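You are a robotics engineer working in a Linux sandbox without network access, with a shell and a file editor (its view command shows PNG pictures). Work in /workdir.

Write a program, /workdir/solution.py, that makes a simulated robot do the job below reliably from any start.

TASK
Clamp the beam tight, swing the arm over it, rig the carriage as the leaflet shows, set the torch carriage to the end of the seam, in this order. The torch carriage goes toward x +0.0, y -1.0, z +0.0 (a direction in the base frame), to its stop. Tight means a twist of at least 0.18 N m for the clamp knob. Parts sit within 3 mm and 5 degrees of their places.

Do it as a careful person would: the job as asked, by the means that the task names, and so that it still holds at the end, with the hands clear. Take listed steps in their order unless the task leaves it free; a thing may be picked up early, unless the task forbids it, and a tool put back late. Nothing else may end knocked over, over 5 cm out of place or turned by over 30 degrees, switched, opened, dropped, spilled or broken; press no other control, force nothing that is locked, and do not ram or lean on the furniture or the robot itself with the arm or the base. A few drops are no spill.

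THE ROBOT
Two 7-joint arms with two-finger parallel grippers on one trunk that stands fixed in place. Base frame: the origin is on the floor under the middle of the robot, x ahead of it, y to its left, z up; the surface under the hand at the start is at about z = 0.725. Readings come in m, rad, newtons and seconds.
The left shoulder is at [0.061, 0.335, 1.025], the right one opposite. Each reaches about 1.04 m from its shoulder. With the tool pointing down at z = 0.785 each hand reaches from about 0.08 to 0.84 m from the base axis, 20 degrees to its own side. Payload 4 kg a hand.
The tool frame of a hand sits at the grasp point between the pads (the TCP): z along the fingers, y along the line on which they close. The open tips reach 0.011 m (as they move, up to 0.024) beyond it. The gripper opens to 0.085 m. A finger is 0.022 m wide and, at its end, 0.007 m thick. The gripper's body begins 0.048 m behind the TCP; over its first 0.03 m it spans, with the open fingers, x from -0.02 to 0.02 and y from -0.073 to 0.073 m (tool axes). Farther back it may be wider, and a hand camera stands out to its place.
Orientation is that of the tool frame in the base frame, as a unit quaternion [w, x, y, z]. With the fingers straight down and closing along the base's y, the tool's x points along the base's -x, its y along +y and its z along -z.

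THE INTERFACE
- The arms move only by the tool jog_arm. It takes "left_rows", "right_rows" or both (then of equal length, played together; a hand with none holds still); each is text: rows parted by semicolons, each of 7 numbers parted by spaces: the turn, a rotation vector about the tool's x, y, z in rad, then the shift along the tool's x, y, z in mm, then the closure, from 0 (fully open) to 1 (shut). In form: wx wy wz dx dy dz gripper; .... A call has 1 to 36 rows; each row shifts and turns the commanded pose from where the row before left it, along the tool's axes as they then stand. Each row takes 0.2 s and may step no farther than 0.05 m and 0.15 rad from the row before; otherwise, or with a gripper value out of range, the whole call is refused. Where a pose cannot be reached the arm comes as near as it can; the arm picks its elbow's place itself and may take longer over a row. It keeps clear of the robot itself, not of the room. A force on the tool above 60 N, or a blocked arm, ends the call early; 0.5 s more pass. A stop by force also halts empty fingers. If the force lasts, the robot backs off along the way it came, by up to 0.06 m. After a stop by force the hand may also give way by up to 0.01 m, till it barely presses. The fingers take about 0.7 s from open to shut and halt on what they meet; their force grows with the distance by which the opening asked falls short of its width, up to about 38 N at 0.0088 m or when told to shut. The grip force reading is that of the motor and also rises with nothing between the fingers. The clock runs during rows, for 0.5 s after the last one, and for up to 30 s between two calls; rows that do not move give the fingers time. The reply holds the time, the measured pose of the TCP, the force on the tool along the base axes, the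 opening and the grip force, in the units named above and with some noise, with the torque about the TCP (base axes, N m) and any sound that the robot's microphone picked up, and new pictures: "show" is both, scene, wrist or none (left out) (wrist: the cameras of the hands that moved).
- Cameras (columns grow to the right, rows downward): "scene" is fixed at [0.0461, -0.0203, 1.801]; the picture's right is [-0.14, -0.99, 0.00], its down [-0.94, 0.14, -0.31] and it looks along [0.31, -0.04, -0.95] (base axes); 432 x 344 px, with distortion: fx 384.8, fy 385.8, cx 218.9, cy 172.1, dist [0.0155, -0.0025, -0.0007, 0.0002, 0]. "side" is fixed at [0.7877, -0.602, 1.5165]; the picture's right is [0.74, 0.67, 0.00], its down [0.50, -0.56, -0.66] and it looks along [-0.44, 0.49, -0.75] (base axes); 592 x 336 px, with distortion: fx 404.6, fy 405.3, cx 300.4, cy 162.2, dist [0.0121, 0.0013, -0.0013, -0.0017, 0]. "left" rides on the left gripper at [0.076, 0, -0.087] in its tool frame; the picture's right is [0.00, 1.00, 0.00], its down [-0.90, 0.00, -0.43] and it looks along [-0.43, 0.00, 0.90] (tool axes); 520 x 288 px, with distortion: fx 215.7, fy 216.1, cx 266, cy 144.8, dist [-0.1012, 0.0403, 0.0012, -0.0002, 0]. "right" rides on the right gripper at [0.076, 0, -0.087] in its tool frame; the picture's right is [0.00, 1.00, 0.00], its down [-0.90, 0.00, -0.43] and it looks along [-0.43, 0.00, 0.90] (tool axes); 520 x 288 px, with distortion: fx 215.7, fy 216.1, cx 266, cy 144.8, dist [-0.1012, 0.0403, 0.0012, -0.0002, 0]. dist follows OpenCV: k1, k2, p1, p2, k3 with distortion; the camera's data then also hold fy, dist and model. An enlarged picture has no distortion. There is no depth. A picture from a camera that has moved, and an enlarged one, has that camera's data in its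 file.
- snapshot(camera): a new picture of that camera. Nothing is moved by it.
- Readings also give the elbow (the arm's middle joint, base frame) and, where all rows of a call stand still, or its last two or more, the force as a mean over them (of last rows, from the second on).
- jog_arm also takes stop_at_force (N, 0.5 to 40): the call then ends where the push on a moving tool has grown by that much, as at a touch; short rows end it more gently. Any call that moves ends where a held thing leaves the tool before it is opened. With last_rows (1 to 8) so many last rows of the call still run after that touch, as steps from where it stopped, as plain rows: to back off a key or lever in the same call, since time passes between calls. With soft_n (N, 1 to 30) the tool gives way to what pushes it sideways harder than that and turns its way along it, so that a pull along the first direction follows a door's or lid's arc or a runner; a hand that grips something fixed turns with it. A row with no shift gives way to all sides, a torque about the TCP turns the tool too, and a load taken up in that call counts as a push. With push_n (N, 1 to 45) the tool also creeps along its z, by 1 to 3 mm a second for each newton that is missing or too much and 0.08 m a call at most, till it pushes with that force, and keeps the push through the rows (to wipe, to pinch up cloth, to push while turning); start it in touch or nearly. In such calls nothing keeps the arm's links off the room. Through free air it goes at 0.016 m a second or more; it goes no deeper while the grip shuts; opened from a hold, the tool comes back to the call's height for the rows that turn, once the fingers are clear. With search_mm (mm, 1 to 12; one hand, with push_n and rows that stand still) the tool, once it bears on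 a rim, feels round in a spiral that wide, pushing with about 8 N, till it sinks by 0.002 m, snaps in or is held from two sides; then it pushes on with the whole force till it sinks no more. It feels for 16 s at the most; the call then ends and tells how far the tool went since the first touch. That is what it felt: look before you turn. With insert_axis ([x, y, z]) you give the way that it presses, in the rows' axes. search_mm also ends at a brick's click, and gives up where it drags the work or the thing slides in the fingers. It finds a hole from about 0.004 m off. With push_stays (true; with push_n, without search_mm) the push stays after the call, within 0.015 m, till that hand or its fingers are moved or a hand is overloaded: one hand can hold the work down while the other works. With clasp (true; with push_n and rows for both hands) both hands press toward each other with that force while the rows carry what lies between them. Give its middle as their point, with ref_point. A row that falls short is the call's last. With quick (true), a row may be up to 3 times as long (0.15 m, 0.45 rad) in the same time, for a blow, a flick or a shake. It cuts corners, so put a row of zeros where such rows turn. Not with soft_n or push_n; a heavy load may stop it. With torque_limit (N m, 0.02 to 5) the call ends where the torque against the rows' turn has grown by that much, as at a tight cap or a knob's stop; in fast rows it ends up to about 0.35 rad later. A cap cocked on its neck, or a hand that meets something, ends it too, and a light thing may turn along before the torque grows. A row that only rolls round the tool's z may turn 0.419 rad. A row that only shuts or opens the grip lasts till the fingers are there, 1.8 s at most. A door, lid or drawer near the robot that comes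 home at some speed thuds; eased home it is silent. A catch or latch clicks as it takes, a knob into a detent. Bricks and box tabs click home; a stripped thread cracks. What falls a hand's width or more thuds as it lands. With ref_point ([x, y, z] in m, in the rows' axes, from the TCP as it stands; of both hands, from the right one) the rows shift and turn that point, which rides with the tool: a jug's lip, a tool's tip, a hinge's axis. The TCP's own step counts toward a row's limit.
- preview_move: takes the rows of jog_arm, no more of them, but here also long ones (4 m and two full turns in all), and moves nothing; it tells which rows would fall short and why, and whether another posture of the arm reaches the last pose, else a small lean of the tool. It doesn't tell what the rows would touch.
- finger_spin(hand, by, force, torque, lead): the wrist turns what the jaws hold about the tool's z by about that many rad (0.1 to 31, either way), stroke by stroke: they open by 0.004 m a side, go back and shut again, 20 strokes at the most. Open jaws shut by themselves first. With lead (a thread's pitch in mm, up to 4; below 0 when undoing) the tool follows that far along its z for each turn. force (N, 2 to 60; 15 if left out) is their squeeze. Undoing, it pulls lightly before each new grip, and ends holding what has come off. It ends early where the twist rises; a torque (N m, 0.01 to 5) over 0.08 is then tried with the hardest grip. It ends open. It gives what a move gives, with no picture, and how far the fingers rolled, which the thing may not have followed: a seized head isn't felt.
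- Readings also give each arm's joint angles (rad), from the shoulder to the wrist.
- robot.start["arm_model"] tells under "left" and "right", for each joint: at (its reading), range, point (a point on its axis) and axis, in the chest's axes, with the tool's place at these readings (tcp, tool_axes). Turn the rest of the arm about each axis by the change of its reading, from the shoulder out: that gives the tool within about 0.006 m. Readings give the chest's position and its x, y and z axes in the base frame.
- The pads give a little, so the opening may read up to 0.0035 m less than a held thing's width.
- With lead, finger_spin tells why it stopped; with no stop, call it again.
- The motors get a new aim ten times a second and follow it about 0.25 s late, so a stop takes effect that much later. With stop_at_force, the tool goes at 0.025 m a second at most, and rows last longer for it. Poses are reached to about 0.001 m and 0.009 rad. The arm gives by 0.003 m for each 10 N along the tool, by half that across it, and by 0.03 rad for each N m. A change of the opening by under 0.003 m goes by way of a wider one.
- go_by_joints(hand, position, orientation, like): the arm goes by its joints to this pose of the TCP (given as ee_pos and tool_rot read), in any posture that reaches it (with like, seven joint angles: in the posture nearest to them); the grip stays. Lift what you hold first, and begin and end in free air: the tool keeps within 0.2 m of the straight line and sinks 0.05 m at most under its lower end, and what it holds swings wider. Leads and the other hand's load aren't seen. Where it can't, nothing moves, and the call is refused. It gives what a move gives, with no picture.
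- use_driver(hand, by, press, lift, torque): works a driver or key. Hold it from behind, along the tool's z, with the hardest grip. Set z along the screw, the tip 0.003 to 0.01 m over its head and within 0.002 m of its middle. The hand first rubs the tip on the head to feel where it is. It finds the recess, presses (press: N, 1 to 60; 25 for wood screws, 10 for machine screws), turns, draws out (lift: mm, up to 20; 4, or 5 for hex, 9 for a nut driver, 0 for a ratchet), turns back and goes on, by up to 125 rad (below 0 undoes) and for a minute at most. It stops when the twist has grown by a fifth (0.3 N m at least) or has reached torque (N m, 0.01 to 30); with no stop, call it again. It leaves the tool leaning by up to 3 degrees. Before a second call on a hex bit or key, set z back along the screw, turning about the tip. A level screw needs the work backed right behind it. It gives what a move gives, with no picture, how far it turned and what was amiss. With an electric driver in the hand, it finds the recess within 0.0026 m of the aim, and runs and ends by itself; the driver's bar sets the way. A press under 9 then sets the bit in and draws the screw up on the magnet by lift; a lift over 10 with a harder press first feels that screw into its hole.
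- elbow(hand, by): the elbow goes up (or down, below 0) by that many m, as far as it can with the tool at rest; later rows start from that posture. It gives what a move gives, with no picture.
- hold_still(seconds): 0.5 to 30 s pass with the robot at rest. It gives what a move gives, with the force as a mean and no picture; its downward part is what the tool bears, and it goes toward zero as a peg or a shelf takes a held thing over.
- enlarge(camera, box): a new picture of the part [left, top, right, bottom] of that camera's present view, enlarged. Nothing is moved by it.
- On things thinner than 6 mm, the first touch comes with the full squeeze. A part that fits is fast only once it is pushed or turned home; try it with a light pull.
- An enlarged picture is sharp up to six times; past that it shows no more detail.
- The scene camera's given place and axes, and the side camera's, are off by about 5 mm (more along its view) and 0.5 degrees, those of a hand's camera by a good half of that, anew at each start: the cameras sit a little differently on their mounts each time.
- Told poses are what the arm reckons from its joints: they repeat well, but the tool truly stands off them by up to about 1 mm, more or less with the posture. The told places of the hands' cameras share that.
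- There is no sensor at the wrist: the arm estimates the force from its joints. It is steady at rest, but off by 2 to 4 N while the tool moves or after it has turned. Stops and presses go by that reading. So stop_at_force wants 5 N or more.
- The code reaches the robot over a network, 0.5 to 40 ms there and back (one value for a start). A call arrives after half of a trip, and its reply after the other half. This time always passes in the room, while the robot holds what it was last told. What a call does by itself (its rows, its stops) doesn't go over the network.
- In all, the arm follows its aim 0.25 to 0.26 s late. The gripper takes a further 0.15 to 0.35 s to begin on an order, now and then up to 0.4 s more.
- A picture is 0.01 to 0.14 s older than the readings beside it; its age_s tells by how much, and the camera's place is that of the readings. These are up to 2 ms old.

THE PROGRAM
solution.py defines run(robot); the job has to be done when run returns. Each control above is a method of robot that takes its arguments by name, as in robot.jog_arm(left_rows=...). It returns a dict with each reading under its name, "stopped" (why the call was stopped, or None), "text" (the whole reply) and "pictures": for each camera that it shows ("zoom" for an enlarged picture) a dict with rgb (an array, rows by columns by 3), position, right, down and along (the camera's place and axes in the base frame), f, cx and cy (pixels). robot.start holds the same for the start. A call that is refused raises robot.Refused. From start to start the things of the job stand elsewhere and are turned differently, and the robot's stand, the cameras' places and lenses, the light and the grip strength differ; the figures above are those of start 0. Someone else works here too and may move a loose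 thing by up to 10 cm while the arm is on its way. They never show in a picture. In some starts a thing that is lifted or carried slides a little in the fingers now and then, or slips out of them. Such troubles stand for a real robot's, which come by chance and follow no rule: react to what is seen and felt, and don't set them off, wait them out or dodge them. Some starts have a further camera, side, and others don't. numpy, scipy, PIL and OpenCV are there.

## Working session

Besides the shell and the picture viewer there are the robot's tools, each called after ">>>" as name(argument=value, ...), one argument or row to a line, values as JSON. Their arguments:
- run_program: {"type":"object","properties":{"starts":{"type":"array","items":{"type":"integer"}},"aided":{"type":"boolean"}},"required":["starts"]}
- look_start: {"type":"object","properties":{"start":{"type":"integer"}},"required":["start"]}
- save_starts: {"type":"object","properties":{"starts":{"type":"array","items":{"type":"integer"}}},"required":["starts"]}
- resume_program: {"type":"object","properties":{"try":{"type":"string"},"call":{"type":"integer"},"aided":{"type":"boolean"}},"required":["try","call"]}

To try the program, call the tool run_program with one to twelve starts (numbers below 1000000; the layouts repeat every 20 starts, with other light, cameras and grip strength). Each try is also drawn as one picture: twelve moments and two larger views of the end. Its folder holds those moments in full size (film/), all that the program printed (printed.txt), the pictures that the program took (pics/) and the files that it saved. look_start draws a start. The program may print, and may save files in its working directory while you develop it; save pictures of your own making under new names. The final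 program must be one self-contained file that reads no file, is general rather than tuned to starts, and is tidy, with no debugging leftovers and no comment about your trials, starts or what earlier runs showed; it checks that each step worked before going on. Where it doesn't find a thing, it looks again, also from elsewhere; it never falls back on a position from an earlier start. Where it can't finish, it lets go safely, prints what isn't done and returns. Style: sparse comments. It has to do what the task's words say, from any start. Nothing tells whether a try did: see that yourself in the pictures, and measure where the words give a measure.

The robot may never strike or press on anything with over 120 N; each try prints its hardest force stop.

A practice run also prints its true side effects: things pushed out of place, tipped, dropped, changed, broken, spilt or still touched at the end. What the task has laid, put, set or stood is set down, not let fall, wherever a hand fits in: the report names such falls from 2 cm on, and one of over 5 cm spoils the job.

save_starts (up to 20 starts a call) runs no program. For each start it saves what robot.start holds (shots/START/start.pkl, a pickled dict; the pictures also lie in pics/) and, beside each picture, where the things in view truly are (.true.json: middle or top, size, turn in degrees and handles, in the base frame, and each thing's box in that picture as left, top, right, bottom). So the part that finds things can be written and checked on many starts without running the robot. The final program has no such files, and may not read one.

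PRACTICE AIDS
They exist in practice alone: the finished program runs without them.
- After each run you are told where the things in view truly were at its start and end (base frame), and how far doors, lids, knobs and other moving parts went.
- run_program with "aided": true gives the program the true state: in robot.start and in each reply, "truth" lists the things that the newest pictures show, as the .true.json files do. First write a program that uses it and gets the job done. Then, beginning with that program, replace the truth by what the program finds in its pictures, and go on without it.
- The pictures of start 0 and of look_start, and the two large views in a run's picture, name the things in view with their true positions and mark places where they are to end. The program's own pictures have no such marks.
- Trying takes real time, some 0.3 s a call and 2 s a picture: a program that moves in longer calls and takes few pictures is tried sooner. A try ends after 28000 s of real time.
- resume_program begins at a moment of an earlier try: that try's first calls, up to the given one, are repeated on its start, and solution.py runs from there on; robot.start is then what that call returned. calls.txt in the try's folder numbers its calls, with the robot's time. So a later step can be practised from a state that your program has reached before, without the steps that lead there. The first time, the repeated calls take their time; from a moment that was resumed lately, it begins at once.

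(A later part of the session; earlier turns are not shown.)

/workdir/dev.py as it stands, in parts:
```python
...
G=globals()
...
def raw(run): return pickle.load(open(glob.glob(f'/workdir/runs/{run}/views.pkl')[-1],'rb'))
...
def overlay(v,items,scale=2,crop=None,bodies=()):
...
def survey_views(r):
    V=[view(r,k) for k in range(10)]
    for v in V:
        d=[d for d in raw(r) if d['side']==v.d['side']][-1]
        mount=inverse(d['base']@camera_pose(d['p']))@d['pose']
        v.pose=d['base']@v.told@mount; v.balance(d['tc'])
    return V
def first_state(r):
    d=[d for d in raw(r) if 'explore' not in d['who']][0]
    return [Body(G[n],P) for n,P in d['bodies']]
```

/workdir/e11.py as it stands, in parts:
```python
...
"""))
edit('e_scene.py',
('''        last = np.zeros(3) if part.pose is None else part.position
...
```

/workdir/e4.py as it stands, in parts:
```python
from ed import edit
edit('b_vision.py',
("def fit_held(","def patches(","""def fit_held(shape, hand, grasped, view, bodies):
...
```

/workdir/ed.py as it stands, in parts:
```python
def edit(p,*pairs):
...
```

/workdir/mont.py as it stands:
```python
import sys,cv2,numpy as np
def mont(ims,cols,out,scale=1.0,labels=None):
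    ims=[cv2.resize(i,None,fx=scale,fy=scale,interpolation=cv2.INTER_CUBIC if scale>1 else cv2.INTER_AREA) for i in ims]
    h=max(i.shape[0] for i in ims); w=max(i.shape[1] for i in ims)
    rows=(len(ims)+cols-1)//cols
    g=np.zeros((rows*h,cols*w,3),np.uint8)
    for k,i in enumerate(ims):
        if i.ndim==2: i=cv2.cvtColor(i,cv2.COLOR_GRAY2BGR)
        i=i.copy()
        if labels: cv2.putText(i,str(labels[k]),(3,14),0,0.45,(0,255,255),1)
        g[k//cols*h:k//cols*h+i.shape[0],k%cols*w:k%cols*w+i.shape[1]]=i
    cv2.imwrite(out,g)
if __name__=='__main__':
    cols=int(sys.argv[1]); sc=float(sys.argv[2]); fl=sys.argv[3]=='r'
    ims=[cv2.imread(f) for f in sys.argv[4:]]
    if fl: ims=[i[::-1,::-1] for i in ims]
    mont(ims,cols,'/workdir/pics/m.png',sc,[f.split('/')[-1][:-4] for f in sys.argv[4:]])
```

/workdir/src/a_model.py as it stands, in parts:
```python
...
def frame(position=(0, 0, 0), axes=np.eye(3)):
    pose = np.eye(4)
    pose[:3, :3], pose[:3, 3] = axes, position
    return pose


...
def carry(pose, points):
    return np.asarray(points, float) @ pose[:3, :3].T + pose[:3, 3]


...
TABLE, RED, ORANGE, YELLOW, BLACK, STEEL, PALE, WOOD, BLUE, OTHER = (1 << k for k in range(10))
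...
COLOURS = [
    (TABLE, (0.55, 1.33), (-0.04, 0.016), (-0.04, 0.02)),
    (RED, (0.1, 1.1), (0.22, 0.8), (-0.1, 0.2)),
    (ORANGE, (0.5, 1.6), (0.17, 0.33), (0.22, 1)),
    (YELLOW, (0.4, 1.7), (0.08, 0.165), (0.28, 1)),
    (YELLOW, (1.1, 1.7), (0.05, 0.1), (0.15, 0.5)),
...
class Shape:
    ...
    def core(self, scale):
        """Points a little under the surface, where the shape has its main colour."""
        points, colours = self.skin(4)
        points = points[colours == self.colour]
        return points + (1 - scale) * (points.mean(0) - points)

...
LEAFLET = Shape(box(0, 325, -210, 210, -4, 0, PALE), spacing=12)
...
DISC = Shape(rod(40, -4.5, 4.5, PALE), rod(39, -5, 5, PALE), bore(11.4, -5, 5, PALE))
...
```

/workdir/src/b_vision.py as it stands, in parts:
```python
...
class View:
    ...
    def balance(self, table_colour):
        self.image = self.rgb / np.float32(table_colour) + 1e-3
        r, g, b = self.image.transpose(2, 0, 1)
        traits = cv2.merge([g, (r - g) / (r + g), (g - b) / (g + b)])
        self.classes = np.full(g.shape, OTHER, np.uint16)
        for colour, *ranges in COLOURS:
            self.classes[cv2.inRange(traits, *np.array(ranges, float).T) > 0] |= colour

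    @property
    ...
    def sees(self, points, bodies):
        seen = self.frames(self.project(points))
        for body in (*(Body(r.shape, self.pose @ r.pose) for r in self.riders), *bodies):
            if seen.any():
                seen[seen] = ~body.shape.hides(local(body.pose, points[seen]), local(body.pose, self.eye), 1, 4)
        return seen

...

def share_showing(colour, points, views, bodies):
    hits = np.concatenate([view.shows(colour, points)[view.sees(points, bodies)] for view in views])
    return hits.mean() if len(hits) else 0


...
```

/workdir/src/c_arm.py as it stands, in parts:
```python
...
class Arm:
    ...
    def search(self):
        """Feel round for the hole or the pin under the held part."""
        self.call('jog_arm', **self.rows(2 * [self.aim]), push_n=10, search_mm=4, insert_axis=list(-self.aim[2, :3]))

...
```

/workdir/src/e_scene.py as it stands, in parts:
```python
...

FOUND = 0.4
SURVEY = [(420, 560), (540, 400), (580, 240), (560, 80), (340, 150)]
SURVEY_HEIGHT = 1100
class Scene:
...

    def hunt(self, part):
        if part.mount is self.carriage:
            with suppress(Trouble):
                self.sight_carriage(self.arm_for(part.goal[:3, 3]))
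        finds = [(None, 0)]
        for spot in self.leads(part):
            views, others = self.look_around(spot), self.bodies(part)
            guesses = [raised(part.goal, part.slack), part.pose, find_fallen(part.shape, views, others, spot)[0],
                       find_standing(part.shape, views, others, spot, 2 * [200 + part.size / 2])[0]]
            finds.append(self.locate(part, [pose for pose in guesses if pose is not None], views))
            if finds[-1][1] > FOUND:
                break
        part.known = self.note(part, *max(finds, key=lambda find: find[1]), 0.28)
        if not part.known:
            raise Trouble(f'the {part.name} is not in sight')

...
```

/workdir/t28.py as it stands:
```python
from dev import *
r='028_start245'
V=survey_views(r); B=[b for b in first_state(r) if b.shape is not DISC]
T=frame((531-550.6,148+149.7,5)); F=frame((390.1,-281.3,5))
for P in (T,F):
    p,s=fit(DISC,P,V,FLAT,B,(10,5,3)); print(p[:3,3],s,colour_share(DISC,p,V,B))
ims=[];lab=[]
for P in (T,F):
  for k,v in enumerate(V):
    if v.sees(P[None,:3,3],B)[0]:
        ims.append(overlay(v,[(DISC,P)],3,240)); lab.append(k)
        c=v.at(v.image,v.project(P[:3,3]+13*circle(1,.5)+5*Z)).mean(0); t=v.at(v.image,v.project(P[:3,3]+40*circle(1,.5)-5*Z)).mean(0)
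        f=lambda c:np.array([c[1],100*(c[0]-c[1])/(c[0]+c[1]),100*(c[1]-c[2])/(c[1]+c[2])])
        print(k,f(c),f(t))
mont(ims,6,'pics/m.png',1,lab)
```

```bash
cd /workdir; cat src/a_model.py; cat src/z_debug.py; cat mk.sh
```

```text
"""Clamp the beam, swing the arm over it, rig the torch carriage and run it to the end of the seam.

Lengths are in mm. Poses are 4 x 4 matrices in the rig's frame, which lies on the table under the
middle of the rig's plate. Things are found by fitting simple solids to the hand cameras' pictures.
"""
from collections import namedtuple
from contextlib import suppress
from functools import lru_cache
from itertools import product, takewhile

import cv2
import numpy as np
from scipy import ndimage
from scipy.optimize import least_squares
from scipy.spatial.transform import Rotation

X, Y, Z = np.eye(3)
norm = np.linalg.norm


# ---------------------------------------------------------------- geometry

def turn(vector):
    return Rotation.from_rotvec(vector).as_matrix()


def turn_of(matrix):
    return Rotation.from_matrix(matrix).as_rotvec()


def frame(position=(0, 0, 0), axes=np.eye(3)):
    pose = np.eye(4)
    pose[:3, :3], pose[:3, 3] = axes, position
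    return pose


def inverse(pose):
    return frame(-pose[:3, 3] @ pose[:3, :3], pose[:3, :3].T)


def shifted(pose, shift):
    return frame(pose[:3, 3] + shift, pose[:3, :3])


def raised(pose, height):
    return shifted(pose, height * Z)


def turned(vector):
    return frame(axes=turn(vector))


def difference(a, b):
    """The shift and the turn, in the axes of pose a, that lead to pose b."""
    change = inverse(a) @ b
    return change[:3, 3], turn_of(change[:3, :3])


def between(a, b, share):
    shift, twist = difference(a, b)
    return a @ frame(share * shift, turn(share * twist))


def carry(pose, points):
    return np.asarray(points, float) @ pose[:3, :3].T + pose[:3, 3]


def local(pose, points):
    return (np.asarray(points, float) - pose[:3, 3]) @ pose[:3, :3]


def unit(vectors):
    return vectors / (norm(vectors, axis=-1, keepdims=True) + 1e-12)


def angle(a, b):
    return np.arctan2(norm(np.cross(a, b)), np.dot(a, b))


def swing(a, b):
    """The shortest turn, as a vector, that takes direction a to direction b."""
    return unit(np.cross(a, b)) * angle(a, b)


def spread(low, high, spacing):
    return np.linspace(low, high, int(np.ceil((high - low) / spacing)) + 1)


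def grid(*axes):
    return np.stack(np.meshgrid(*axes, indexing='ij'), -1)


# ---------------------------------------------------------------- models

TABLE, RED, ORANGE, YELLOW, BLACK, STEEL, PALE, WOOD, BLUE, OTHER = (1 << k for k in range(10))
ANY = 2 * OTHER - 1

# Ranges of brightness, red against green and green against blue, with the table as neutral.
COLOURS = [
    (TABLE, (0.55, 1.33), (-0.04, 0.016), (-0.04, 0.02)),
    (RED, (0.1, 1.1), (0.22, 0.8), (-0.1, 0.2)),
    (ORANGE, (0.5, 1.6), (0.17, 0.33), (0.22, 1)),
    (YELLOW, (0.4, 1.7), (0.08, 0.165), (0.28, 1)),
    (YELLOW, (1.1, 1.7), (0.05, 0.1), (0.15, 0.5)),
    (BLACK, (0, 0.38), (-0.1, 0.25), (-0.15, 0.35)),
    (BLACK, (0.38, 0.66), (-0.012, 0.045), (-0.04, 0.04)),
    (BLACK, (0.66, 0.8), (0.008, 0.042), (-0.025, 0.02)),
    (STEEL, (0.33, 1.25), (0.045, 0.1), (0, 0.06)),
    (STEEL, (0.68, 1.25), (0.028, 0.045), (-0.005, 0.03)),
    (PALE, (0.8, 3), (0.022, 0.062), (0.008, 0.05)),
    (PALE, (1.35, 3), (-0.03, 0.08), (-0.05, 0.06)),
    (WOOD, (0.4, 1.2), (0.095, 0.19), (0.1, 0.26)),
    (BLUE, (0.3, 1.6), (-1, -0.08), (-1, -0.1)),
]

Solid = namedtuple('Solid', 'middle half round colour hollow')


def box(x0, x1, y0, y1, z0, z1, colour=ANY):
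    low, high = np.array([x0, y0, z0], float), np.array([x1, y1, z1], float)
    return Solid((low + high) / 2, abs(high - low) / 2, False, colour, False)


def rod(width, z0, z1, colour=ANY, at=(0, 0)):
    x, y, r = *at, width / 2
    return box(x - r, x + r, y - r, y + r, z0, z1, colour)._replace(round=True)


def bore(*args, **kwargs):
    return rod(*args, **kwargs)._replace(hollow=True)


def circle(radius, spacing):
    steps = spread(0, 2 * np.pi, min(spacing / radius, 0.4))[:-1]
    return np.c_[np.cos(steps), np.sin(steps), 0 * steps]


class Shape:
    """Boxes and upright rods in a frame of their own. Bores only add the edges of their rims."""

    def __init__(self, *solids, spacing=2.5):
        self.solids, self.spacing = solids, spacing
        full = [s for s in solids if not s.hollow]
        self.middle = np.array([s.middle for s in full])
        self.half = np.array([s.half for s in full])
        self.round = np.array([s.round for s in full])
        self.colour, self.is_round = solids[0].colour, solids[0].round
        self.low, self.high = (self.middle - self.half).min(0), (self.middle + self.half).max(0)

    @lru_cache(None)
    def skin(self, spacing):
        """Points on the surface, and the colour of each."""
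        points, colours = [], []
        for s in self.solids:
            if s.hollow:
                continue
            p = grid(*(spread(-h, h, spacing) for h in s.half)).reshape(-1, 3)
            p = p[(abs(p) > s.half - 1e-6).any(1)]
            if s.round:
                p[:, :2] = unit(p[:, :2]) * abs(p[:, :2]).max(1, keepdims=True)
            points.append(p + s.middle)
            colours += [s.colour] * len(p)
        return np.vstack(points), np.array(colours)

    def core(self, scale):
        """Points a little under the surface, where the shape has its main colour."""
        points, colours = self.skin(4)
        points = points[colours == self.colour]
        return points + (1 - scale) * (points.mean(0) - points)

    def distance(self, points):
        q = abs(points[:, None] - self.middle)
        q[:, self.round, 0] = np.hypot(q[:, self.round, 0], q[:, self.round, 1])
        q -= self.half
        q[:, self.round, 1] = -1e3
        return (norm(np.maximum(q, 0), axis=2) + np.minimum(q.max(2), 0)).min(1)

    def hides(self, points, eye, grow, beyond):
        """Which points have the shape, made larger by grow, between them and the eye."""
        start, way = points[:, None] - self.middle, unit(eye - points)[:, None] + 1e-9
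        half = np.maximum(self.half + grow, 0)
        ends = np.stack([(-half - start) / way, (half - start) / way])
        enter, leave = ends.min(0), ends.max(0)
        a, b = (way[..., :2] ** 2).sum(2), (way * start)[:, self.round, :2].sum(2)
        c = (start[:, self.round, :2] ** 2).sum(2) - half[self.round, 0] ** 2
        root = np.sqrt(np.maximum(b * b - a * c, 0))
        enter[:, self.round, :2] = ((-b - root) / a)[..., None]
        leave[:, self.round, :2] = ((-b + root) / a)[..., None]
        enter, leave = enter.max(2), leave.min(2)
        return ((leave > np.maximum(enter, beyond)) & (leave < norm(eye - points, axis=1)[:, None])).any(1)

    def outline(self, eye):
        """Edge points that face the eye, with their tangents, inward directions and colours."""
        rows = []

        def add(s, points, tangent, inward):
            parts = np.broadcast_arrays(points + s.middle, tangent, inward)
            rows.append(np.c_[(*parts, np.full(len(points), s.colour))])

        def along(s, k):
            steps = spread(-s.half[k], s.half[k], min(self.spacing, max(2.5, s.half[k] / 4)))
            return np.outer((steps[1:] + steps[:-1]) / 2, np.eye(3)[k])

        for s in self.solids:
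            if s.round:
                rim = circle(s.half[0], self.spacing)
                side = unit(np.cross(Z, eye - s.middle))
                sine = min(1, s.half[0] / (norm((eye - s.middle)[:2]) + 1e-9))
                for sign in (-1, 1):
                    inward = rim if s.hollow else -rim - sign * Z
                    add(s, rim * s.half[0] + sign * s.half[2] * Z, np.cross(Z, rim), inward)
                    if sine < 1 and not s.hollow:
                        out = sign * side * np.sqrt(1 - sine ** 2) + np.cross(side, Z) * sine
                        add(s, out * s.half[0] + along(s, 2), Z, -out)
            else:
                for k, a, b in product(range(3), (-1, 1), (-1, 1)):
                    out = np.roll([0, a, b], k)
                    add(s, out * s.half + along(s, k), np.eye(3)[k], -out)
        rows = np.vstack(rows)
        rows = rows[~self.hides(rows[:, :3], eye, -0.15, 0)]
        return rows[:, :3], rows[:, 3:6], rows[:, 6:9], rows[:, 9].astype(int)


class Body:
    def __init__(self, shape, pose=None):
        self.shape, self.pose = shape, pose

    @property
    def position(self):
        return self.pose[:3, 3]


def gaps(points, bodies, limit):
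    """The distance from each point to the nearest body, up to limit."""
    nearest = np.full(len(points), float(limit))
    for body in bodies:
        p = local(body.pose, points)
        near = ((p > body.shape.low - limit) & (p < body.shape.high + limit)).all(1)
        if near.any():
            nearest[near] = np.minimum(nearest[near], body.shape.distance(p[near]))
    return nearest


def both_ends(*solids):
    return [s._replace(middle=s.middle * [1, sign, 1]) for s in solids for sign in (-1, 1)]


BEAM_X, RAIL_X, STUD_X, STUD_Y = -49, 61, -80, 160
SPINDLE_Y, PIVOT_Y, SOCKET_Y, ARM_LENGTH, TRAVEL = 170, 110, 67, 110, 220
SCREWS = [(x, y, 14.1) for x in (-99, 26) for y in (-210, 210)]
TACKS = [(x, 0, 12.5) for x in (-129.6, -43.2, 43.2, 129.6)]

SCREW = Shape(rod(9, -0.2, 0), bore(4.3, -0.2, 0), spacing=1)
PLATE = Shape(box(-114, 106, -225, 225, 0, 12, ORANGE), spacing=10)
SADDLE = [box(-61.5, -36.5, 140, 182, 12, 22), box(-61.5, -36.5, 182, 187, 12, 38),
          box(-68, -62.5, 144, 176, 12, 38), box(-35.5, -30, 144, 176, 12, 38)]
HEEL = [box(-110, -98, 144.5, 175.5, 12, 47), box(-110, -98, 144.5, 148.5, 47, 54),
        box(-110, -98, 171.5, 175.5, 47, 54)]
RAIL = [box(51, 71, -215, 215, 12, 28), box(49, 73, 205, 213, 12, 52), box(49, 73, -183, -175, 12, 52)]
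RIG = Shape(*PLATE.solids, *RAIL, *both_ends(*SADDLE, *HEEL, rod(8, 12, 71, at=(STUD_X, STUD_Y))))
CARRIAGE = Shape(box(27, 95, 45, 205, 22, 52, BLUE), rod(10, 52, 97, at=(RAIL_X, SPINDLE_Y)),
                 rod(22, 52, 125, at=(RAIL_X, PIVOT_Y)), rod(32, 125, 147, BLUE, at=(RAIL_X, PIVOT_Y)),
                 rod(10, 147, 151, at=(RAIL_X, PIVOT_Y)), bore(11, 37, 52, at=(RAIL_X, SOCKET_Y)))
SWING_ARM = Shape(box(-8, 8, -94, -15, 128, 144, BLUE), rod(33, 129, 145, PALE, at=(0, -ARM_LENGTH)),
                  bore(21, 129, 145, PALE, at=(0, -ARM_LENGTH)))
BLOCK = Shape(box(-60, 60, -35, 35, -93, 0, WOOD), spacing=5)
LEAFLET = Shape(box(0, 325, -210, 210, -4, 0, PALE), spacing=12)
LEAFLET_SLOPE = np.radians(55)
TABLE_TOP = Shape(box(-3000, 3000, -3000, 3000, -500, 0))

# A part's frame lies in the middle of what the fingers hold. They close along its y; z is up.
BEAM = Shape(box(-180, 180, -12.5, 12.5, -12.5, 12.5, STEEL),
             *(bore(6.5, 12.4, z, STEEL, at=(x, y)) for x, y, z in TACKS), spacing=8)
STRAP = Shape(box(-36, 36, -11, 11, -6, 6, RED), bore(10, -6, 6, RED))
KNOB = Shape(rod(28, -4, 8, BLACK), rod(17, -8.5, -4), bore(9.6, -8.5, 8.5, BLACK))
DISC = Shape(rod(40, -4.5, 4.5, PALE), rod(39, -5, 5, PALE), bore(11.4, -5, 5, PALE))
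SPOOL = Shape(rod(57.6, 10.5, 13, BLACK), rod(54, -10.5, 10.5), rod(57.6, -13, -10.5, BLACK),
              bore(12, -13, 13, BLACK))
CAP = Shape(rod(24, -7.6, 6, RED), rod(20, 7.8, 8, RED), rod(22.5, -8, -7.8, RED), bore(10.6, -8, 2, RED))
HANDLE = Shape(rod(24, -25, 22, YELLOW), rod(18, 24.8, 25, YELLOW), rod(10, -40, -25))
TORCH = Shape(rod(27, -20, 17, BLACK), rod(22, 19.8, 20, BLACK), rod(10, 20, 27.5), rod(20, -80, -20),
              rod(18, -108, -80))


# ================================================================ development log
import pickle, time, traceback, inspect as _insp
np.set_printoptions(suppress=True, precision=1, linewidth=250, floatmode='fixed')
_F = open('log.txt', 'w', buffering=1); _V = []; _S = {'n': 0, 'job': None, 'truth': []}; _EV = []
def _log(*a): print(*a, file=_F)
def _ev(*a):
    _log('##', *a); _EV.append(' '.join(map(str, a)))
def _who():
    return '/'.join([f.function for f in _insp.stack(0)[2:12] if f.function not in ('act', 'call', 'move', 'w', 'g', '<genexpr>', '<listcomp>', 'persist', 'run', '_run_code', '<module>', '_run_module_as_main')][:3])
def _pp(T):
    return '%s y%.0f l%.0f' % (T[:3, 3], np.degrees(yaw_of(T)), np.degrees(angle(T[:3, 2], -Z)))
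def _pq(T):
    return 'None' if T is None else '%s z%s x%.1f' % (T[:3, 3], np.round(T[:3, 2] * 57.3, 1), np.degrees(np.arctan2(T[1, 0], T[0, 0])))
class _Robot:
    def __init__(s, r): s.r = r; s.start = r.start; s.Refused = r.Refused
    def __getattr__(s, name):
        def g(**k):
            _S['n'] += 1
            r = getattr(s.r, name)(**k)
            if r.get('truth') and r.get('pictures'): _S['truth'] = r['truth']
            if name == 'preview_move' and 'every row is in reach' not in r: _log('PREVIEW', _who(), r['text'].split('(row')[-1][:90]); _EV.append('pv')
            return r
        return g
def _wrap(cls, name, after):
    f = getattr(cls, name)
    def w(s, *a, **k):
        t = time.process_time(); r = f(s, *a, **k); _S['dt'] = time.process_time() - t
        after(s, r, *a, **k); return r
    setattr(cls, name, w)
def _act(s, r, control, **k):
    side = k.get('hand') or ('left' if 'left_rows' in k else 'right')
    arm = _S['job'].arms[side == 'right']; L = s.last
    ex = {a: b for a, b in L.items() if not a.startswith(('left_', 'right_', 'chest', 'stops', 'stopped in', 'left joints', 'right joints')) and a not in ('text', 'pictures', 'truth', 'time_s') and b is not None}
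    e = _S.pop('aim', None)
    e = '' if e is None else 'e%s r%s' % ((arm.pose - e)[:3, 3], np.rint(turn_of(arm.pose[:3, :3] @ e[:3, :3].T) * 1000).astype(int))
    _log('%4d %6.1f %s %-32s' % (_S['n'], L['time_s'], side[0], _who()), _pp(arm.pose), e, 'F', arm.read('contact_force'), 'w%.1f' % arm.width, 'q', arm.read('joint angles'),
         str(ex).replace('the force on the tool changed by as much as was asked', 'TOUCH').replace("; the commanded pose now lies on the row's line, as far along as the tool got", '') if ex else '')
    if 'search_mm' in k: _ev('search', _S['job'].taken.name)
    if 'thud' in str(L.get('heard')) or 'crack' in str(L.get('heard')): _ev(L['heard'])
    if control == 'go_by_joints': _ev('by_joints')
_wrap(Link, 'act', _act)
_mv = Arm.move
def move(s, poses, *a, **k):
    _S['aim'] = poses[-1]; return _mv(s, poses, *a, **k)
Arm.move = move
def _state():
    j = _S['job']; names = {id(v): k for k, v in globals().items() if isinstance(v, Shape)}
    return [(names[id(b.shape)], b.pose) for b in j.bodies()]
_vi = View.__init__
def _init(s, picture, riders):
    _vi(s, picture, riders); s.picture = picture
View.__init__ = _init
def _look(s, v, *a):
    p = dict(v.picture); p['rgb'] = cv2.imencode('.jpg', p['rgb'][:, :, ::-1], [1, 98, cv2.IMWRITE_JPEG_SAMPLING_FACTOR, cv2.IMWRITE_JPEG_SAMPLING_FACTOR_444])[1]
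    v.k = len(_V)
    _V.append(dict(p=p, n=_S['n'], side=s.side, who=_who(), pose=v.pose, hand=s.pose, w=s.width, tc=s.table_colour, rider=v.riders[0].pose, bodies=_state(), held=s.held and s.held.pose, truth=_S['truth'], base=s.base))
    _log('%4d view %d' % (_S['n'], v.k), _who())
_wrap(Arm, 'look', _look)
_wrap(Scene, 'calibrate', lambda s, r, arm, v: _log('CAL', arm.side, 'mount', arm.mount[:3, 3], turn_of(arm.mount[:3, :3]) * 1000, 'O', inverse(arm.base)[:3, 3], 'yaw %.1f' % (1000 * turn_of(arm.base[:3, :3])[2]), 'cam', arm.camera[:3, 3], 'off', arm.offset, '%.0fs' % _S['dt']))
_nt = Scene.note
def note(body, pose, quality, *a):
    old = body.pose; r = _nt(body, pose, quality, *a)
    _log('NOTE', _who(), getattr(body, 'name', ''), 'q%.2f' % quality, r, _pq(pose), '' if old is None or pose is None else 'd%s' % (pose - old)[:3, 3]); return r
Scene.note = staticmethod(note)
_wrap(Job, 'plan', lambda s, r, part: r[0] and _log('PLAN', part.name, r[0].arm.side, 'cost %.1f' % r[0].cost, 'seat', r[1], 'grasp', inverse(r[0].grasp)[:3, 3], 'pick', _pp(r[0].start @ r[0].grasp), 'put', _pp(r[0].goal @ r[0].grasp), '%.1fs' % _S['dt']))
_wrap(Job, 'drag', lambda s, r, part: _ev('drag', part.name))
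_wrap(Job, 'set_down', lambda s, r, *a: _ev('set_down', s.taken.name))
_ft = fit_held
def fit_held(shape, hand, grasped, view, bodies):
    r = _ft(shape, hand, grasped, view, bodies); j = _S['job']; H = hand[:3, :3]; pose = hand @ grasped
    _log('HOLD', j.taken.name, 'view', view.k, 'sup %.2f' % r[1], 'd', (r[0] - pose)[:3, 3] @ H, 'deg', np.degrees(turn_of(r[0][:3, :3] @ pose[:3, :3].T)) @ H, 'foot', (j.taken.ends(r[0]) - j.taken.ends(pose))[0] @ H)
    if norm((r[0] - pose)[:3, 3]) > 4 or r[1] < FOUND: _ev('slid', j.taken.name, '%.0f' % norm((r[0] - pose)[:3, 3]), 's%.2f' % r[1])
    return r
_ti = Trouble.__init__
def _tinit(s, m):
    _ti(s, m); _ev('%d TROUBLE' % _S['n'], m.split('): ')[-1].split(';')[0][:60])
Trouble.__init__ = _tinit
_wrap(Job, 'persist', lambda s, r, step, *a: _log('DONE', step.__name__, a and a[0].name))
_ji = Scene.__init__
def _jinit(s, r):
    _S['job'] = s; _ji(s, r)
Scene.__init__ = _jinit
_run = run
def run(robot):
    t = time.time()
    try: _run(_Robot(robot))
    except Exception:
        _log(traceback.format_exc()); print(traceback.format_exc()[-500:])
    finally:
        pickle.dump(_V, open('views.pkl', 'wb'))
        print('t=%.0f real=%.0f cpu=%.0f' % (_S['job'].link.last['time_s'], time.time() - t, time.process_time()), ' | '.join(_EV)[:400])
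#OPTIONS
#!/bin/bash
cd /workdir
if [ "$1" = final ]; then cat src/[a-y]_*.py > solution.py; else cat src/*.py > solution.py; for o in "$@"; do cat opt/$o.py >> solution.py; done; fi
python3 -m py_compile solution.py && wc -l solution.py
```

```bash
cd /workdir; cat src/f_job.py; python t28.py; cat light.py
```

```text
# ---------------------------------------------------------------- the job

KNOB_TORQUE, THREAD_PITCH, PRESS_FORCE = 0.3, 1.25, 20
HOVER, TIPPING_GAP = 22, 11
ATTEMPTS, AWKWARD = 12, 25


class Job(Scene):
    def __init__(self, robot):
        super().__init__(robot)
        self.taken = self.taken_from = None

    def steps(self):
        rigging = (self.disc, self.spool, self.cap, self.handle, self.torch)
        return [*((f'fit the {p.name}', self.fit_part, p) for p in (self.beam, *self.straps)),
                *(('fit and tighten the clamp knob', self.tighten, knob) for knob in self.knobs),
                ('swing the arm over the beam', self.swing_over),
                *((f'fit the {p.name}', self.fit_part, p) for p in rigging),
                ('run the carriage to the end of the seam', self.run_carriage)]

    def persist(self, step, *arguments):
        reason = 'it did not take'
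        for _ in range(ATTEMPTS):
            try:
                if step(*arguments):
                    return
            except Trouble as trouble:
                reason = str(trouble)
                self.let_go()
        raise Trouble(reason)

    def let_go(self):
        """Set down whatever a hand still holds, and draw the hands back."""
        for arm in self.arms:
            with suppress(Trouble):
                if arm.loaded:
                    arm.grip(0)
            with suppress(Trouble):
                if arm.loaded:
                    self.set_down(arm, self.taken_from)
            with suppress(Trouble):
                if arm.loaded:
                    arm.sink(0)
            with suppress(Trouble):
                if arm.held or arm.opening < max(1, arm.width - 2):
                    self.release(arm)

    def release(self, arm):
        if arm.held:
            self.taken.pose, arm.held = arm.pose @ arm.held.pose, None
        arm.grip(arm.width + FINGER_ROOM)
        arm.move(3 * [drawn_back(arm.aim)], 12)

    def fit_part(self, part):
        """One try at bringing a part to its seat, or nearer to that. Returns whether it sits."""
        def done():
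            return part.sits(0) and part.clicked if part.clicks else part.sits(part.slack)

        if not part.known:
            self.hunt(part)
        if not done():
            plan, to_seat = self.approach(part)
            if not plan:
                self.drag(part)
                return False
            self.take(part, plan)
            if to_seat:
                self.insert(plan.arm, part, plan.goal)
            else:
                self.set_down(plan.arm, plan.goal)
            views = [plan.arm.look(part.position, part.size + 50)]
            self.examine(part, views + self.close_views(plan.arm, part, plan.arm.pose[:3, :3]))
            if part.mount is self.carriage:
                self.sight_carriage(plan.arm)
        part.fitted = done()
        if part.fitted:
            part.pose = raised(part.goal, 0 if part.sits(0) else part.slack)
        return part.fitted

    def plan(self, part):
        """A plan to the part's seat or else to a stopover, if there is any, and whether it leads to the seat."""
        bodies = self.bodies(part)
        direct = plan_carry(self.arms, part, part.pose, part.goal @ part.symmetries, bodies)
        if not direct or direct.cost > AWKWARD and not part.staged:
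            for goals, rolls in self.stopovers(part):
                plan = plan_carry(self.arms, part, part.pose, goals, bodies, rolls)
                if plan:
                    return plan, False
        return direct, True

    def stopovers(self, part):
        """Sets of poses, with the rolls of the grasp: those that connect with the seat, then any others."""
        spots = list(self.free_spots)
        for sign in (-1, 1):
            cells = grid(spread(-40, 140, 20), sign * spread(300, 420, 20), [0]).reshape(-1, 3)
            spots.append(cells[gaps(cells, self.bodies(part, self.table), 120).argmax()])
        attitudes = [0 * X] * (part in self.on_table) + [np.pi / 2 * Y] * part.shape.is_round
        for attitude in attitudes:
            places = (self.resting_places(part, [spot], attitude) for spot in spots)
            plans = filter(None, (plan_carry(self.arms, part, part.goal, p, self.bodies(part)) for p in places))
            yield [pose for plan in plans for pose in plan.goal @ part.symmetries], (0,)
        for attitude in attitudes:
            yield self.resting_places(part, spots, attitude), (0,)
        if not part.shape.is_round:
            tilt = 0.82 * np.arctan2(*part.shape.high[1:])
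            yield self.resting_places(part, spots, tilt * X, TIPPING_GAP), (-np.pi / 2, np.pi / 2)
            yield self.resting_places(part, spots, (np.pi / 2 + tilt) * X, TIPPING_GAP), (0,)

    def resting_places(self, part, spots, attitude, gap=0):
        points, axes, places = part.shape.skin(5)[0], turn(attitude), []
        for spot, yaw in product(spots, np.arange(24) * np.pi / 12):
            pose = frame(spot + (gap - (points @ axes[2]).min()) * Z, turn(yaw * Z) @ axes)
            new = norm(pose[:3, 3] - part.position) > 60 or angle(pose[:3, 2], part.pose[:3, 2]) > 0.4
            if new and gaps(carry(raised(pose, 10), points), self.bodies(part), 9).min() > 8:
                places += [pose, pose @ turned(np.pi * Z)]
        return places

    def close_views(self, arm, part, axes):
        views = []
        ends = part.ends(part.pose)
        for point in 0.85 * ends + 0.15 * part.position if norm((ends[0] - ends[1])[:2]) > 100 else [part.position]:
            self.go_to_see(arm, point, axes, 190, 0.12)
            views.append(arm.look(point, min(part.size, 70) + 50))
        return views

    def approach(self, part):
        """Bring a hand over the part, looking on the way, till the plan fits what it sees."""
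        for first in (True, False, False):
            plan, to_seat = self.plan(part)
            if not plan:
                return None, False
            arm, part.pose = plan.arm, plan.start
            axes = (plan.start @ plan.grasp)[:3, :3]
            arm.opening = OPEN
            if first:
                before = [(body, body.pose) for body in self.bodies()]
                self.go_to_see(arm, part.position, axes, 330)
                self.refresh([arm.look()], part.position)
                if any(body.pose is not pose for body, pose in before):
                    continue
            views = self.close_views(arm, part, axes)
            arm.opening = plan.width + FINGER_ROOM
            self.go(arm, drawn_back(plan.start @ plan.grasp))
            last = [arm.look(part.position, part.size + 50)]
            moved = self.examine(part, views + last)
            if last[0].sees(part.position[None], self.bodies(part))[0]:
                if colour_share(part.shape, part.pose, last, self.bodies(part)) < 0.15:
                    part.known = False
                    raise Trouble(f'the {part.name} has been moved')
            if moved < 6:
                return plan, to_seat
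        raise Trouble(f'the {part.name} does not lie still')

    def touch_top(self, arm, pose):
        arm.opening = 0
        self.go(arm, drawn_back(pose))
        arm.move(2 * [raised(pose, 12)], 8)
        arm.sink(pose[2, 3] - 4)

    def drag(self, part):
        """Slide or roll a part that cannot be grasped, with the shut fingertips on its top."""
        plan = plan_drag(self.arms, part, self.bodies(part))
        try:
            if not plan:
                raise Trouble(f'there is no way to get at the {part.name}')
            arm, pose, stroke = plan
            self.touch_top(arm, pose)
        finally:
            part.known = False
        arm.move([raised(arm.aim, -1.5)])
        arm.feel(stroke, 15)
        arm.move(3 * [drawn_back(arm.aim)], 4)

    def reach_in(self, arm, pose):
        arm.move(2 * [drawn_back(pose, BACK_OFF - 8)], 8)
        for _ in range(3):
            if not arm.move([pose], 4, stop_at_force=8):
                return
        if norm((arm.pose - pose)[:3, 3]) > 2.5:
            arm.move([drawn_back(pose)], 12)
            raise Trouble('something is in the way of the fingers')
        arm.move([raised(arm.aim, 1.5)])

    def take(self, part, plan):
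        arm = plan.arm
        part.known = part.clicked = False
        self.reach_in(arm, part.pose @ plan.grasp)
        arm.grip(0)
        if abs(arm.width - plan.width + 1) > 3.5:
            raise Trouble(f'the fingers did not close on the {part.name}')
        held = inverse(arm.pose) @ part.pose
        across = Y - held[1, 2] * held[:3, 2] if part.shape.is_round else (held @ plan.grasp)[:3, 1]
        arm.held = Body(part.shape, frame(held[:3, 3] * [1, 0, 1], turn(swing(across, Y)) @ held[:3, :3]))
        self.taken, self.taken_from = part, part.pose
        lifted = raised(arm.aim, self.depth_of(part.shape, part.pose) + 6)
        back = -BACK_OFF * lifted[:3, 2] * [1, 1, 0]
        arm.move([lifted, arm.within_reach(shifted(lifted, back + norm(back) / 3 * Z))], 8)

    def depth_of(self, shape, pose):
        """How far a shape has to rise from a pose to be free."""
        points = carry(pose, shape.skin(5)[0])
        return next((h for h in range(5, 150, 5) if gaps(points + h * Z, self.bodies(), 4).min() > 3), 150)

    def check_hold(self, arm):
        """Measure how far the held part has slid in the fingers. Returns whether it was made out."""
        if not arm.loaded:
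            raise Trouble(f'the {self.taken.name} has slipped out')
        hand, shape = arm.pose, arm.held.shape
        thought = hand @ arm.held.pose
        view = arm.look(carry(thought, (shape.low + shape.high) / 2), 90)
        pose, support = fit_held(shape, hand, arm.held.pose, view, self.bodies())
        if support > FOUND and norm(self.taken.ends(pose) - self.taken.ends(thought), axis=1).max() > 2.5:
            arm.held.pose = inverse(hand) @ pose
        return support > FOUND

    def lower(self, arm, goal, rise, slack):
        """Bring the held part to a goal that it meets at rise above it."""
        self.go(arm, raised(goal, rise + HOVER) @ inverse(arm.held.pose))
        self.link.sounds.clear()
        for attempt in range(3):
            if not self.check_hold(arm) and (attempt or not self.taken.staged):
                break
            target = goal @ inverse(arm.held.pose)
            home = target[2, 3] + slack + 2.5
            arm.move(2 * [raised(target, rise + 9)], 4)
            arm.settle(raised(target, rise + 3.5))
            arm.sink(target[2, 3] - 6)
            if rise and arm.pose[2, 3] > home:
                arm.search()
                arm.sink(target[2, 3] - 6)
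            if arm.pose[2, 3] < home and norm((arm.pose - target)[:2, 3]) < 7:
                return
            arm.move(3 * [raised(arm.aim, target[2, 3] + rise + HOVER - arm.aim[2, 3])], 6)
        raise Trouble(f'the {self.taken.name} does not go into its place')

    def set_down(self, arm, goal):
        self.taken.staged = True
        self.lower(arm, goal, self.depth_of(arm.held.shape, goal) - 5, 3)
        self.release(arm)

    def insert(self, arm, part, goal):
        self.lower(arm, goal, part.rise, part.slack)
        if part.clicks:
            arm.feel(-25 * Z, PRESS_FORCE, 1.5)
        self.release(arm)
        if part.clicks and not self.link.clicked():
            self.touch_top(arm, plan_press(arm, part, self.bodies(part)))
            arm.feel(-25 * Z, 1.5 * PRESS_FORCE, 1.5)
            self.release(arm)
        part.clicked = self.link.clicked()

    def hold(self, part, **options):
        """Bring open fingers round a fitted part."""
        plan = plan_hold(self.arms, part, self.bodies(part), **options)
        if not plan:
            raise Trouble(f'the {part.name} is out of reach')
        plan.arm.opening = plan.width + FINGER_ROOM
        self.go(plan.arm, drawn_back(plan.start @ plan.grasp))
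        self.reach_in(plan.arm, plan.start @ plan.grasp)
        return plan.arm

    def tighten(self, knob):
        if not self.fit_part(knob):
            return False
        arm = self.hold(knob, along_axis=True)
        for _ in range(6):
            arm.settle(frame((*knob.goal[:2, 3], arm.aim[2, 3]), facing(yaw_of(arm.aim))))
            stop = arm.call('finger_spin', hand=arm.side, by=31, force=15, torque=KNOB_TORQUE, lead=THREAD_PITCH)
            if stop:
                break
        arm.move(3 * [raised(arm.aim, BACK_OFF)], 12)
        knob.pose = knob.goal
        views = [arm.look(knob.position, 80)]
        self.examine(knob, views + self.close_views(arm, knob, facing(np.pi)))
        tight = 'rose to the torque' in stop and knob.sits(0)
        if tight:
            knob.pose = knob.goal
        return tight

    def swing_over(self):
        def grasp(swung):
            turning = frame(self.swing_arm.position, turn(-swung * Z))
            return turning @ frame((0, -70, 131 + tip(19)), facing(1.5 * np.pi))

        arm = min(self.arms, key=lambda a: a.strain(np.array([grasp(0), grasp(np.pi / 2)])).sum())
        start = self.sight_swing(arm)
        arm.opening = 36
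        self.go(arm, raised(grasp(start), BACK_OFF))
        self.reach_in(arm, grasp(start))
        arm.grip(19)
        nearly = max(start, np.radians(84))
        arm.move([grasp(a) for a in spread(start, nearly, 0.07)])
        stopped = arm.move([grasp(a) for a in spread(nearly, np.radians(97), 0.018)], stop_at_force=6)
        self.release(arm)
        if abs(self.sight_swing(arm) - np.pi / 2) > 0.03 or not stopped:
            return False
        self.swing_arm.pose = frame(self.swing_arm.position, turn(-np.pi / 2 * Z))
        return True

    def run_carriage(self):
        way = -TRAVEL * Y - self.carriage.position
        arm = self.hold(self.handle, shift=way)
        arm.grip(18)
        start = arm.aim
        for _ in range(4):
            if not arm.move([shifted(start, min(0, way[1] + 10) * Y)], 8, stop_at_force=14):
                break
        stopped = all(arm.feel(-25 * Y, 12, 2) for _ in range(2))
        self.move_carriage(self.carriage.position[1] + (arm.pose - start)[1, 3])
        self.release(arm)
        self.sight_carriage(arm)
        return stopped and self.carriage.position[1] < 4 - TRAVEL


def run(robot):
    job = Job(robot)
    steps = job.steps()
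    try:
        job.explore()
        while steps:
            job.persist(*steps[0][1:])
            del steps[0]
    except Trouble as trouble:
        print(f'Stopped because {trouble}. Not done: {"; ".join(step[0] for step in steps)}.')
    for arm in job.arms:
        try:
            job.park(arm)
        except Trouble as trouble:
            print(f'The {arm.side} hand is not parked: {trouble}.')
[-18.42 297.63   5.  ] 0.36319185848527624 0.002587991718426501
[ 386.58 -279.84    5.  ] 0.4700040031380957 0.9175257731958762
0 [ 1.31  2.34 -0.88] [ 1.06 -0.32  0.04]
1 [ 1.31  2.31 -0.85] [ 0.98 -0.43  0.1 ]
2 [ 1.31  2.33 -0.88] [ 0.95 -0.3   0.01]
import pickle,glob,cv2,numpy as np
T=[]
for d in glob.glob('shots/*'):
    n=int(d.split('/')[1])
    if n<200: continue
    s=pickle.load(open(d+'/start.pkl','rb'))
    for side in ('left','right'):
        im=s['pictures'][side]['rgb'][:190].astype(np.float32); b=cv2.blur(im,(5,5))
        m=(b.max(2)<1.25*b.min(2))&(b[...,1]>60)
        if m.sum()<2000: continue
        c=np.median(b[m],0); g=im[...,1]
        noise=np.median(abs(g-b[...,1])[m]); gx=abs(np.diff(g,axis=1)); wide=abs(g[:,5:]-g[:,:-5]); e=wide>50
        sharp=np.percentile(gx[:,2:-2][e]/wide[e],90)
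        T.append((c[1],c[0]/c[1],c[2]/c[1],noise,sharp,n,side=='right'))
T=np.array(T); print(len(T))
for k,name in enumerate('G r/g b/g noise sharp'.split()):
    o=np.argsort(T[:,k]); print(name,' '.join('%.3g:%d%s'%(T[i,k],T[i,5],'lr'[int(T[i,6])]) for i in [*o[:5],*o[-7:]]))
```

```bash
cd /workdir; cat ed.py; cat > t30.py <<'E'
from dev import *
r='028_start245'
V=survey_views(r); B=[b for b in first_state(r) if b.shape is not DISC]
F=frame((386.6,-279.8,5)); pts=carry(F,DISC.core(.85))
S=np.array([v.sees(pts,B) for v in V]); print(S.mean(1),S.any(0).mean())
ims=[];lab=[]
GAMMA=1
G['GAMMA']=1
for k,v in enumerate(V):
    if S[k].any(): ims.append(overlay(v,[(DISC,F),(LEAFLET,[b for b in B if b.shape is LEAFLET][0].pose)],3,300)); lab.append(k)
for k in (1,3,8):
    ims.append(cv2.resize(V[k].raw[:,110:398,::-1],(300,300))); lab.append(k)
mont(ims,5,'pics/m.png',1,lab)
E
python t30.py
```

```text
def edit(p,*pairs):
    p='/workdir/src/'+p; s=open(p).read()
    for pr in pairs:
        if len(pr)==2:
            assert s.count(pr[0])==1,(s.count(pr[0]),pr[0]); s=s.replace(*pr)
        else:
            assert s.count(pr[0])==1,(s.count(pr[0]),pr[0]); a=s.index(pr[0]); b=s.index(pr[1],a+1) if pr[1] else len(s); s=s[:a]+pr[2]+s[b:]
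    open(p,'w').write(s)
[0.   0.   0.   0.   0.   0.   0.   0.15 0.   0.  ] 0.15062111801242237
```

View /workdir/pics/m.png

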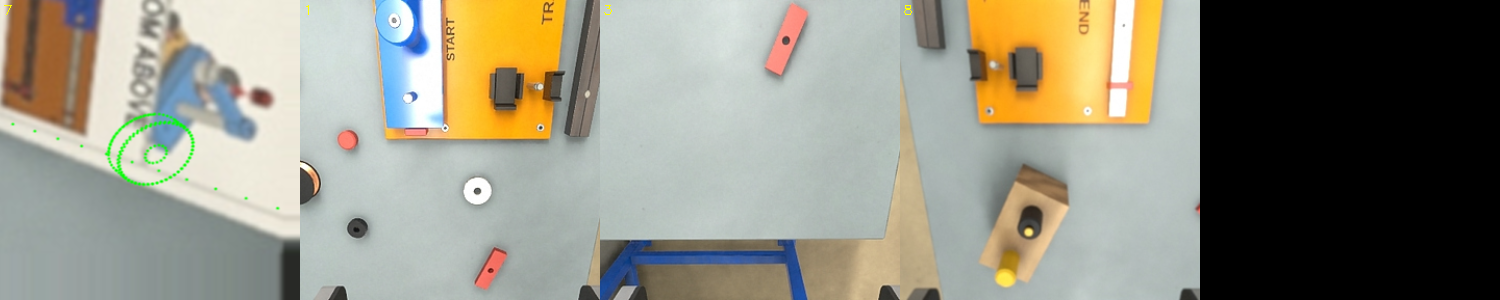

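```bash
cd /workdir; cp -r src src_028; cat > e12.py <<'E'
from ed import edit
edit('b_vision.py',
("""        r, g, b = self.image.transpose(2, 0, 1)
        traits = cv2.merge([g, (r - g) / (r + g), (g - b) / (g + b)])
        self.classes = np.full(g.shape, OTHER, np.uint16)
        for colour, *ranges in COLOURS:
            self.classes[cv2.inRange(traits, *np.array(ranges, float).T) > 0] |= colour
""",
"""        clipped = self.rgb > 247
        self.classes = np.full(clipped.shape[:2], OTHER, np.uint16)
        self.classes[clipped[..., 1] & (self.rgb.min(2) > 215)] |= PALE
        # A clipped channel may stand for a higher value.
        for gain in np.float32([1, 1.08, 1.2]):
            r, g, b = np.where(clipped, gain * self.image, self.image).transpose(2, 0, 1)
            traits = cv2.merge([g, (r - g) / (r + g), (g - b) / (g + b)])
            for colour, *ranges in COLOURS:
                self.classes[cv2.inRange(traits, *np.array(ranges, float).T) > 0] |= colour
"""),
("""def share_showing(colour, points, views, bodies):
""","""def share_showing(colour, points, views, bodies):
    \"\"\"The share of the sightings of points that show a colour, and less where few of them are seen.\"\"\"
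"""),
("    return hits.mean() if len(hits) else 0\n","    return hits.sum() / max(len(hits), len(points) / 2)\n"))
edit('e_scene.py',("FOUND = 0.4\n","FOUND, CERTAIN = 0.4, 0.55\n"),("            if finds[-1][1] > FOUND:","            if finds[-1][1] > CERTAIN:"))
E
python e12.py; python t28.py; grep -h "^NOTE hunt" runs/0*/log.txt | awk '{for(i=1;i<=NF;i++) if($i~/^q[0-9]/) print $i,$(i-1)}' | sort | tr '\n' ' '; grep -n "def look" -B8 -A22 src/c_arm.py
```

```text
[-18.42 297.65   5.  ] 0.8886812756956963 0.7991718426501035
[ 386.58 -279.84    5.  ] 0.4700040031380957 0.27639751552795033
0 [ 1.31  2.34 -0.88] [ 1.06 -0.32  0.04]
1 [ 1.31  2.31 -0.85] [ 0.98 -0.43  0.1 ]
2 [ 1.31  2.33 -0.88] [ 0.95 -0.3   0.01]
q0.18 spool q0.21 knob q0.23 knob q0.23 knob q0.23 knob q0.23 knob q0.24 spool q0.24 torch q0.24 torch q0.25 torch q0.25 torch q0.25 torch q0.27 knob q0.27 knob q0.27 knob q0.27 torch q0.27 torch q0.28 knob q0.28 knob q0.28 knob q0.28 torch q0.36 knob q0.38 knob q0.40 disc q0.40 disc q0.40 knob q0.41 knob q0.42 disc q0.42 disc q0.42 knob q0.43 knob q0.43 torch q0.44 handle q0.44 handle q0.44 handle q0.44 spool q0.45 disc q0.45 handle q0.45 handle q0.45 torch q0.46 handle q0.46 handle q0.46 handle q0.46 handle q0.46 knob q0.46 torch q0.47 handle q0.47 handle q0.47 spool q0.48 handle q0.48 handle q0.48 handle q0.48 knob q0.48 torch q0.49 disc q0.49 handle q0.49 handle q0.50 handle q0.50 handle q0.50 handle q0.50 torch q0.51 disc q0.51 handle q0.51 handle q0.51 handle q0.51 handle q0.52 handle q0.52 handle q0.52 handle q0.52 torch q0.52 torch q0.53 handle q0.53 handle q0.53 handle q0.53 torch q0.54 handle q0.54 handle q0.54 handle q0.54 handle q0.54 handle q0.54 handle q0.54 torch q0.55 handle q0.55 handle q0.55 knob q0.55 torch q0.55 torch q0.55 torch q0.55 torch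 q0.55 torch q0.55 torch q0.55 torch q0.55 torch q0.55 torch q0.56 handle q0.56 handle q0.56 handle q0.56 torch q0.57 torch q0.57 torch q0.57 torch q0.58 torch q0.58 torch q0.59 handle q0.59 handle q0.59 torch q0.60 disc q0.60 handle q0.60 torch q0.61 handle q0.61 handle q0.61 torch q0.61 torch q0.62 knob q0.62 torch q0.63 beam q0.63 cap q0.63 knob q0.63 spool q0.63 torch q0.64 beam q0.64 beam q0.64 cap q0.64 handle q0.64 handle q0.64 torch q0.65 disc q0.65 knob q0.65 knob q0.65 knob q0.65 spool q0.65 torch q0.66 beam q0.66 beam q0.66 beam q0.66 beam q0.66 beam q0.66 beam q0.66 spool q0.66 spool q0.66 torch q0.66 torch q0.67 beam q0.67 beam q0.67 cap q0.67 cap q0.67 knob q0.68 beam q0.68 spool q0.68 spool q0.68 spool q0.69 beam q0.69 disc q0.69 knob q0.69 knob q0.70 knob q0.70 knob q0.70 strap q0.71 beam q0.71 cap q0.71 cap q0.71 strap q0.73 cap q0.73 spool q0.73 spool q0.73 strap q0.77 handle q0.77 handle q0.77 handle q0.77 knob q0.78 disc q0.78 handle q0.78 handle q0.78 handle q0.78 knob q0.80 disc q0.80 disc q0.80 knob q0.81 disc q0.81 knob q0.81 strap q0.82 disc q0.82 strap q0.83 disc q0.83 knob q0.83 knob q0.83 strap q0.84 disc q0.84 knob q0.84 strap q0.84 strap q0.84 strap q0.85 disc q0.85 knob q0.85 knob q0.85 strap q0.86 knob q0.86 knob q0.86 strap q0.86 strap q0.87 cap q0.87 knob q0.87 strap q0.87 strap q0.87 strap q0.88 strap q0.88 strap q0.88 strap q0.88 strap q0.88 strap q0.88 strap q0.91 strap q0.92 strap 262-                      orientation=np.roll(Rotation.from_matrix(there[:3, :3]).as_quat(), 1).tolist())
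263-            return True
264-        return False
265-
266-    def vantage(self, point, axes, distance, slant=0.25):
267-        """A tool pose whose camera has the point ahead of the fingers."""
268-        return frame(point - axes @ (self.camera[:3, 3] + distance * unit(Z - slant * X)), axes)
269-
270:    def look(self, point=None, size=0):
271-        """A view of all that the fingers leave free, or a close one of a point, if it is in sight."""
272-        lens = self.lens
273-        f, centre, full = lens['f'], np.array([lens['cx'], lens['cy']]), np.array(lens['rgb'].shape[1::-1])
274-        corners = [centre[0] - 0.77 * f, 0, centre[0] + 0.77 * f, 0.85 * f]
275-        if point is not None:
276-            p = local(self.pose @ self.camera @ self.mount, point)
277-            ray = p[:2] / max(p[2], 1)
278-            pixel = centre + f * ray * (1 + lens['dist'][0] * (ray @ ray) + lens['dist'][1] * (ray @ ray) ** 2)
279-            if ((pixel > 0) & (pixel < full)).all():
280-                half = np.clip(f * size / 2 / p[2], 24, 100)
281-                corners = [*np.maximum(pixel - half, 0), *np.minimum(pixel + half, full)]
282-        picture = self.link.robot.enlarge(camera=self.side, box=[int(c) for c in corners])['pictures']['zoom']
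283-        view = View(picture, [Body(fingers(round(self.width)), inverse(self.camera @ self.mount))])
284-        self.stations.append((self.reading, view.told))
285-        return self.adjust(view)
286-
287-    def adjust(self, view):
288-        view.pose = self.base @ view.told @ self.mount
289-        if self.table_colour is not None:
290-            view.balance(self.table_colour)
291-        return view
292-
```

```bash
cd /workdir; sed -n 1,45p src/d_plan.py
```

```text
# ---------------------------------------------------------------- grasps

FINGER_ROOM, BACK_OFF = 14, 60

# The grasp is the tool's pose in the part's frame; start and goal are the part's poses.
Plan = namedtuple('Plan', 'cost arm grasp width start goal')


class Part(Body):
    """A loose part. It meets its seat at rise above it, and may rest at slack till it is driven home."""

    def __init__(self, name, shape, mount, seat, rise, slack=0, clicks=False, flips=False):
        super().__init__(shape)
        self.name, self.mount, self.seat = name, mount, seat
        self.rise, self.slack, self.clicks, self.flips = rise, slack, clicks, flips
        self.known = self.staged = self.fitted = self.clicked = False
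        spins = np.linspace(0, 2 * np.pi, 24 if shape.is_round else 2, endpoint=False)
        self.symmetries = np.array([turned(a * Z) @ turned(np.pi * k * X) for a in spins for k in range(1 + flips)])
        self.size = (shape.high - shape.low).max()

    @property
    def goal(self):
        return self.mount.pose @ self.seat

    def ends(self, pose):
        axis = Z if self.shape.is_round else X
        return carry(pose, [self.shape.low * axis, self.shape.high * axis])

    def sits(self, slack):
        for pose in self.pose @ self.symmetries:
            off = self.ends(pose) - self.ends(self.goal)
            if pose[2, 2] > 0.98 and abs(off - np.outer(np.clip(off[:, 2], 0, slack), Z)).max() < 3:
                return True
        return False


def drawn_back(pose, distance=BACK_OFF):
    return pose @ frame(-distance * Z)


@lru_cache(None)
def grasps(shape, rolls=(0,)):
    """Costs, grasps and widths, cheapest first. The cost grows as the pads cover less of the part."""
```

```bash
cd /workdir; cat > e13.py <<'E'
from ed import edit
edit('e_scene.py',("FOUND, CERTAIN = 0.4, 0.55\n","FOUND = 0.4\n"),("            if finds[-1][1] > CERTAIN:\n                break\n","            if finds[-1][1] > FOUND + 0.05 * part.hunts:\n                break\n        part.hunts += 1\n"),
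("    def hunt(self, part):\n",'    def hunt(self, part):\n        """Look for a lost part. The more often it was lost, the better a match has to be to end the search."""\n'))
edit('d_plan.py',("        self.known = self.staged = self.fitted = self.clicked = False\n","        self.known = self.staged = self.fitted = self.clicked = False\n        self.hunts = 0\n"))
E
python e13.py; ./mk.sh; awk 'length>120' src/[a-y]*.py
```

```text
1739 solution.py
```

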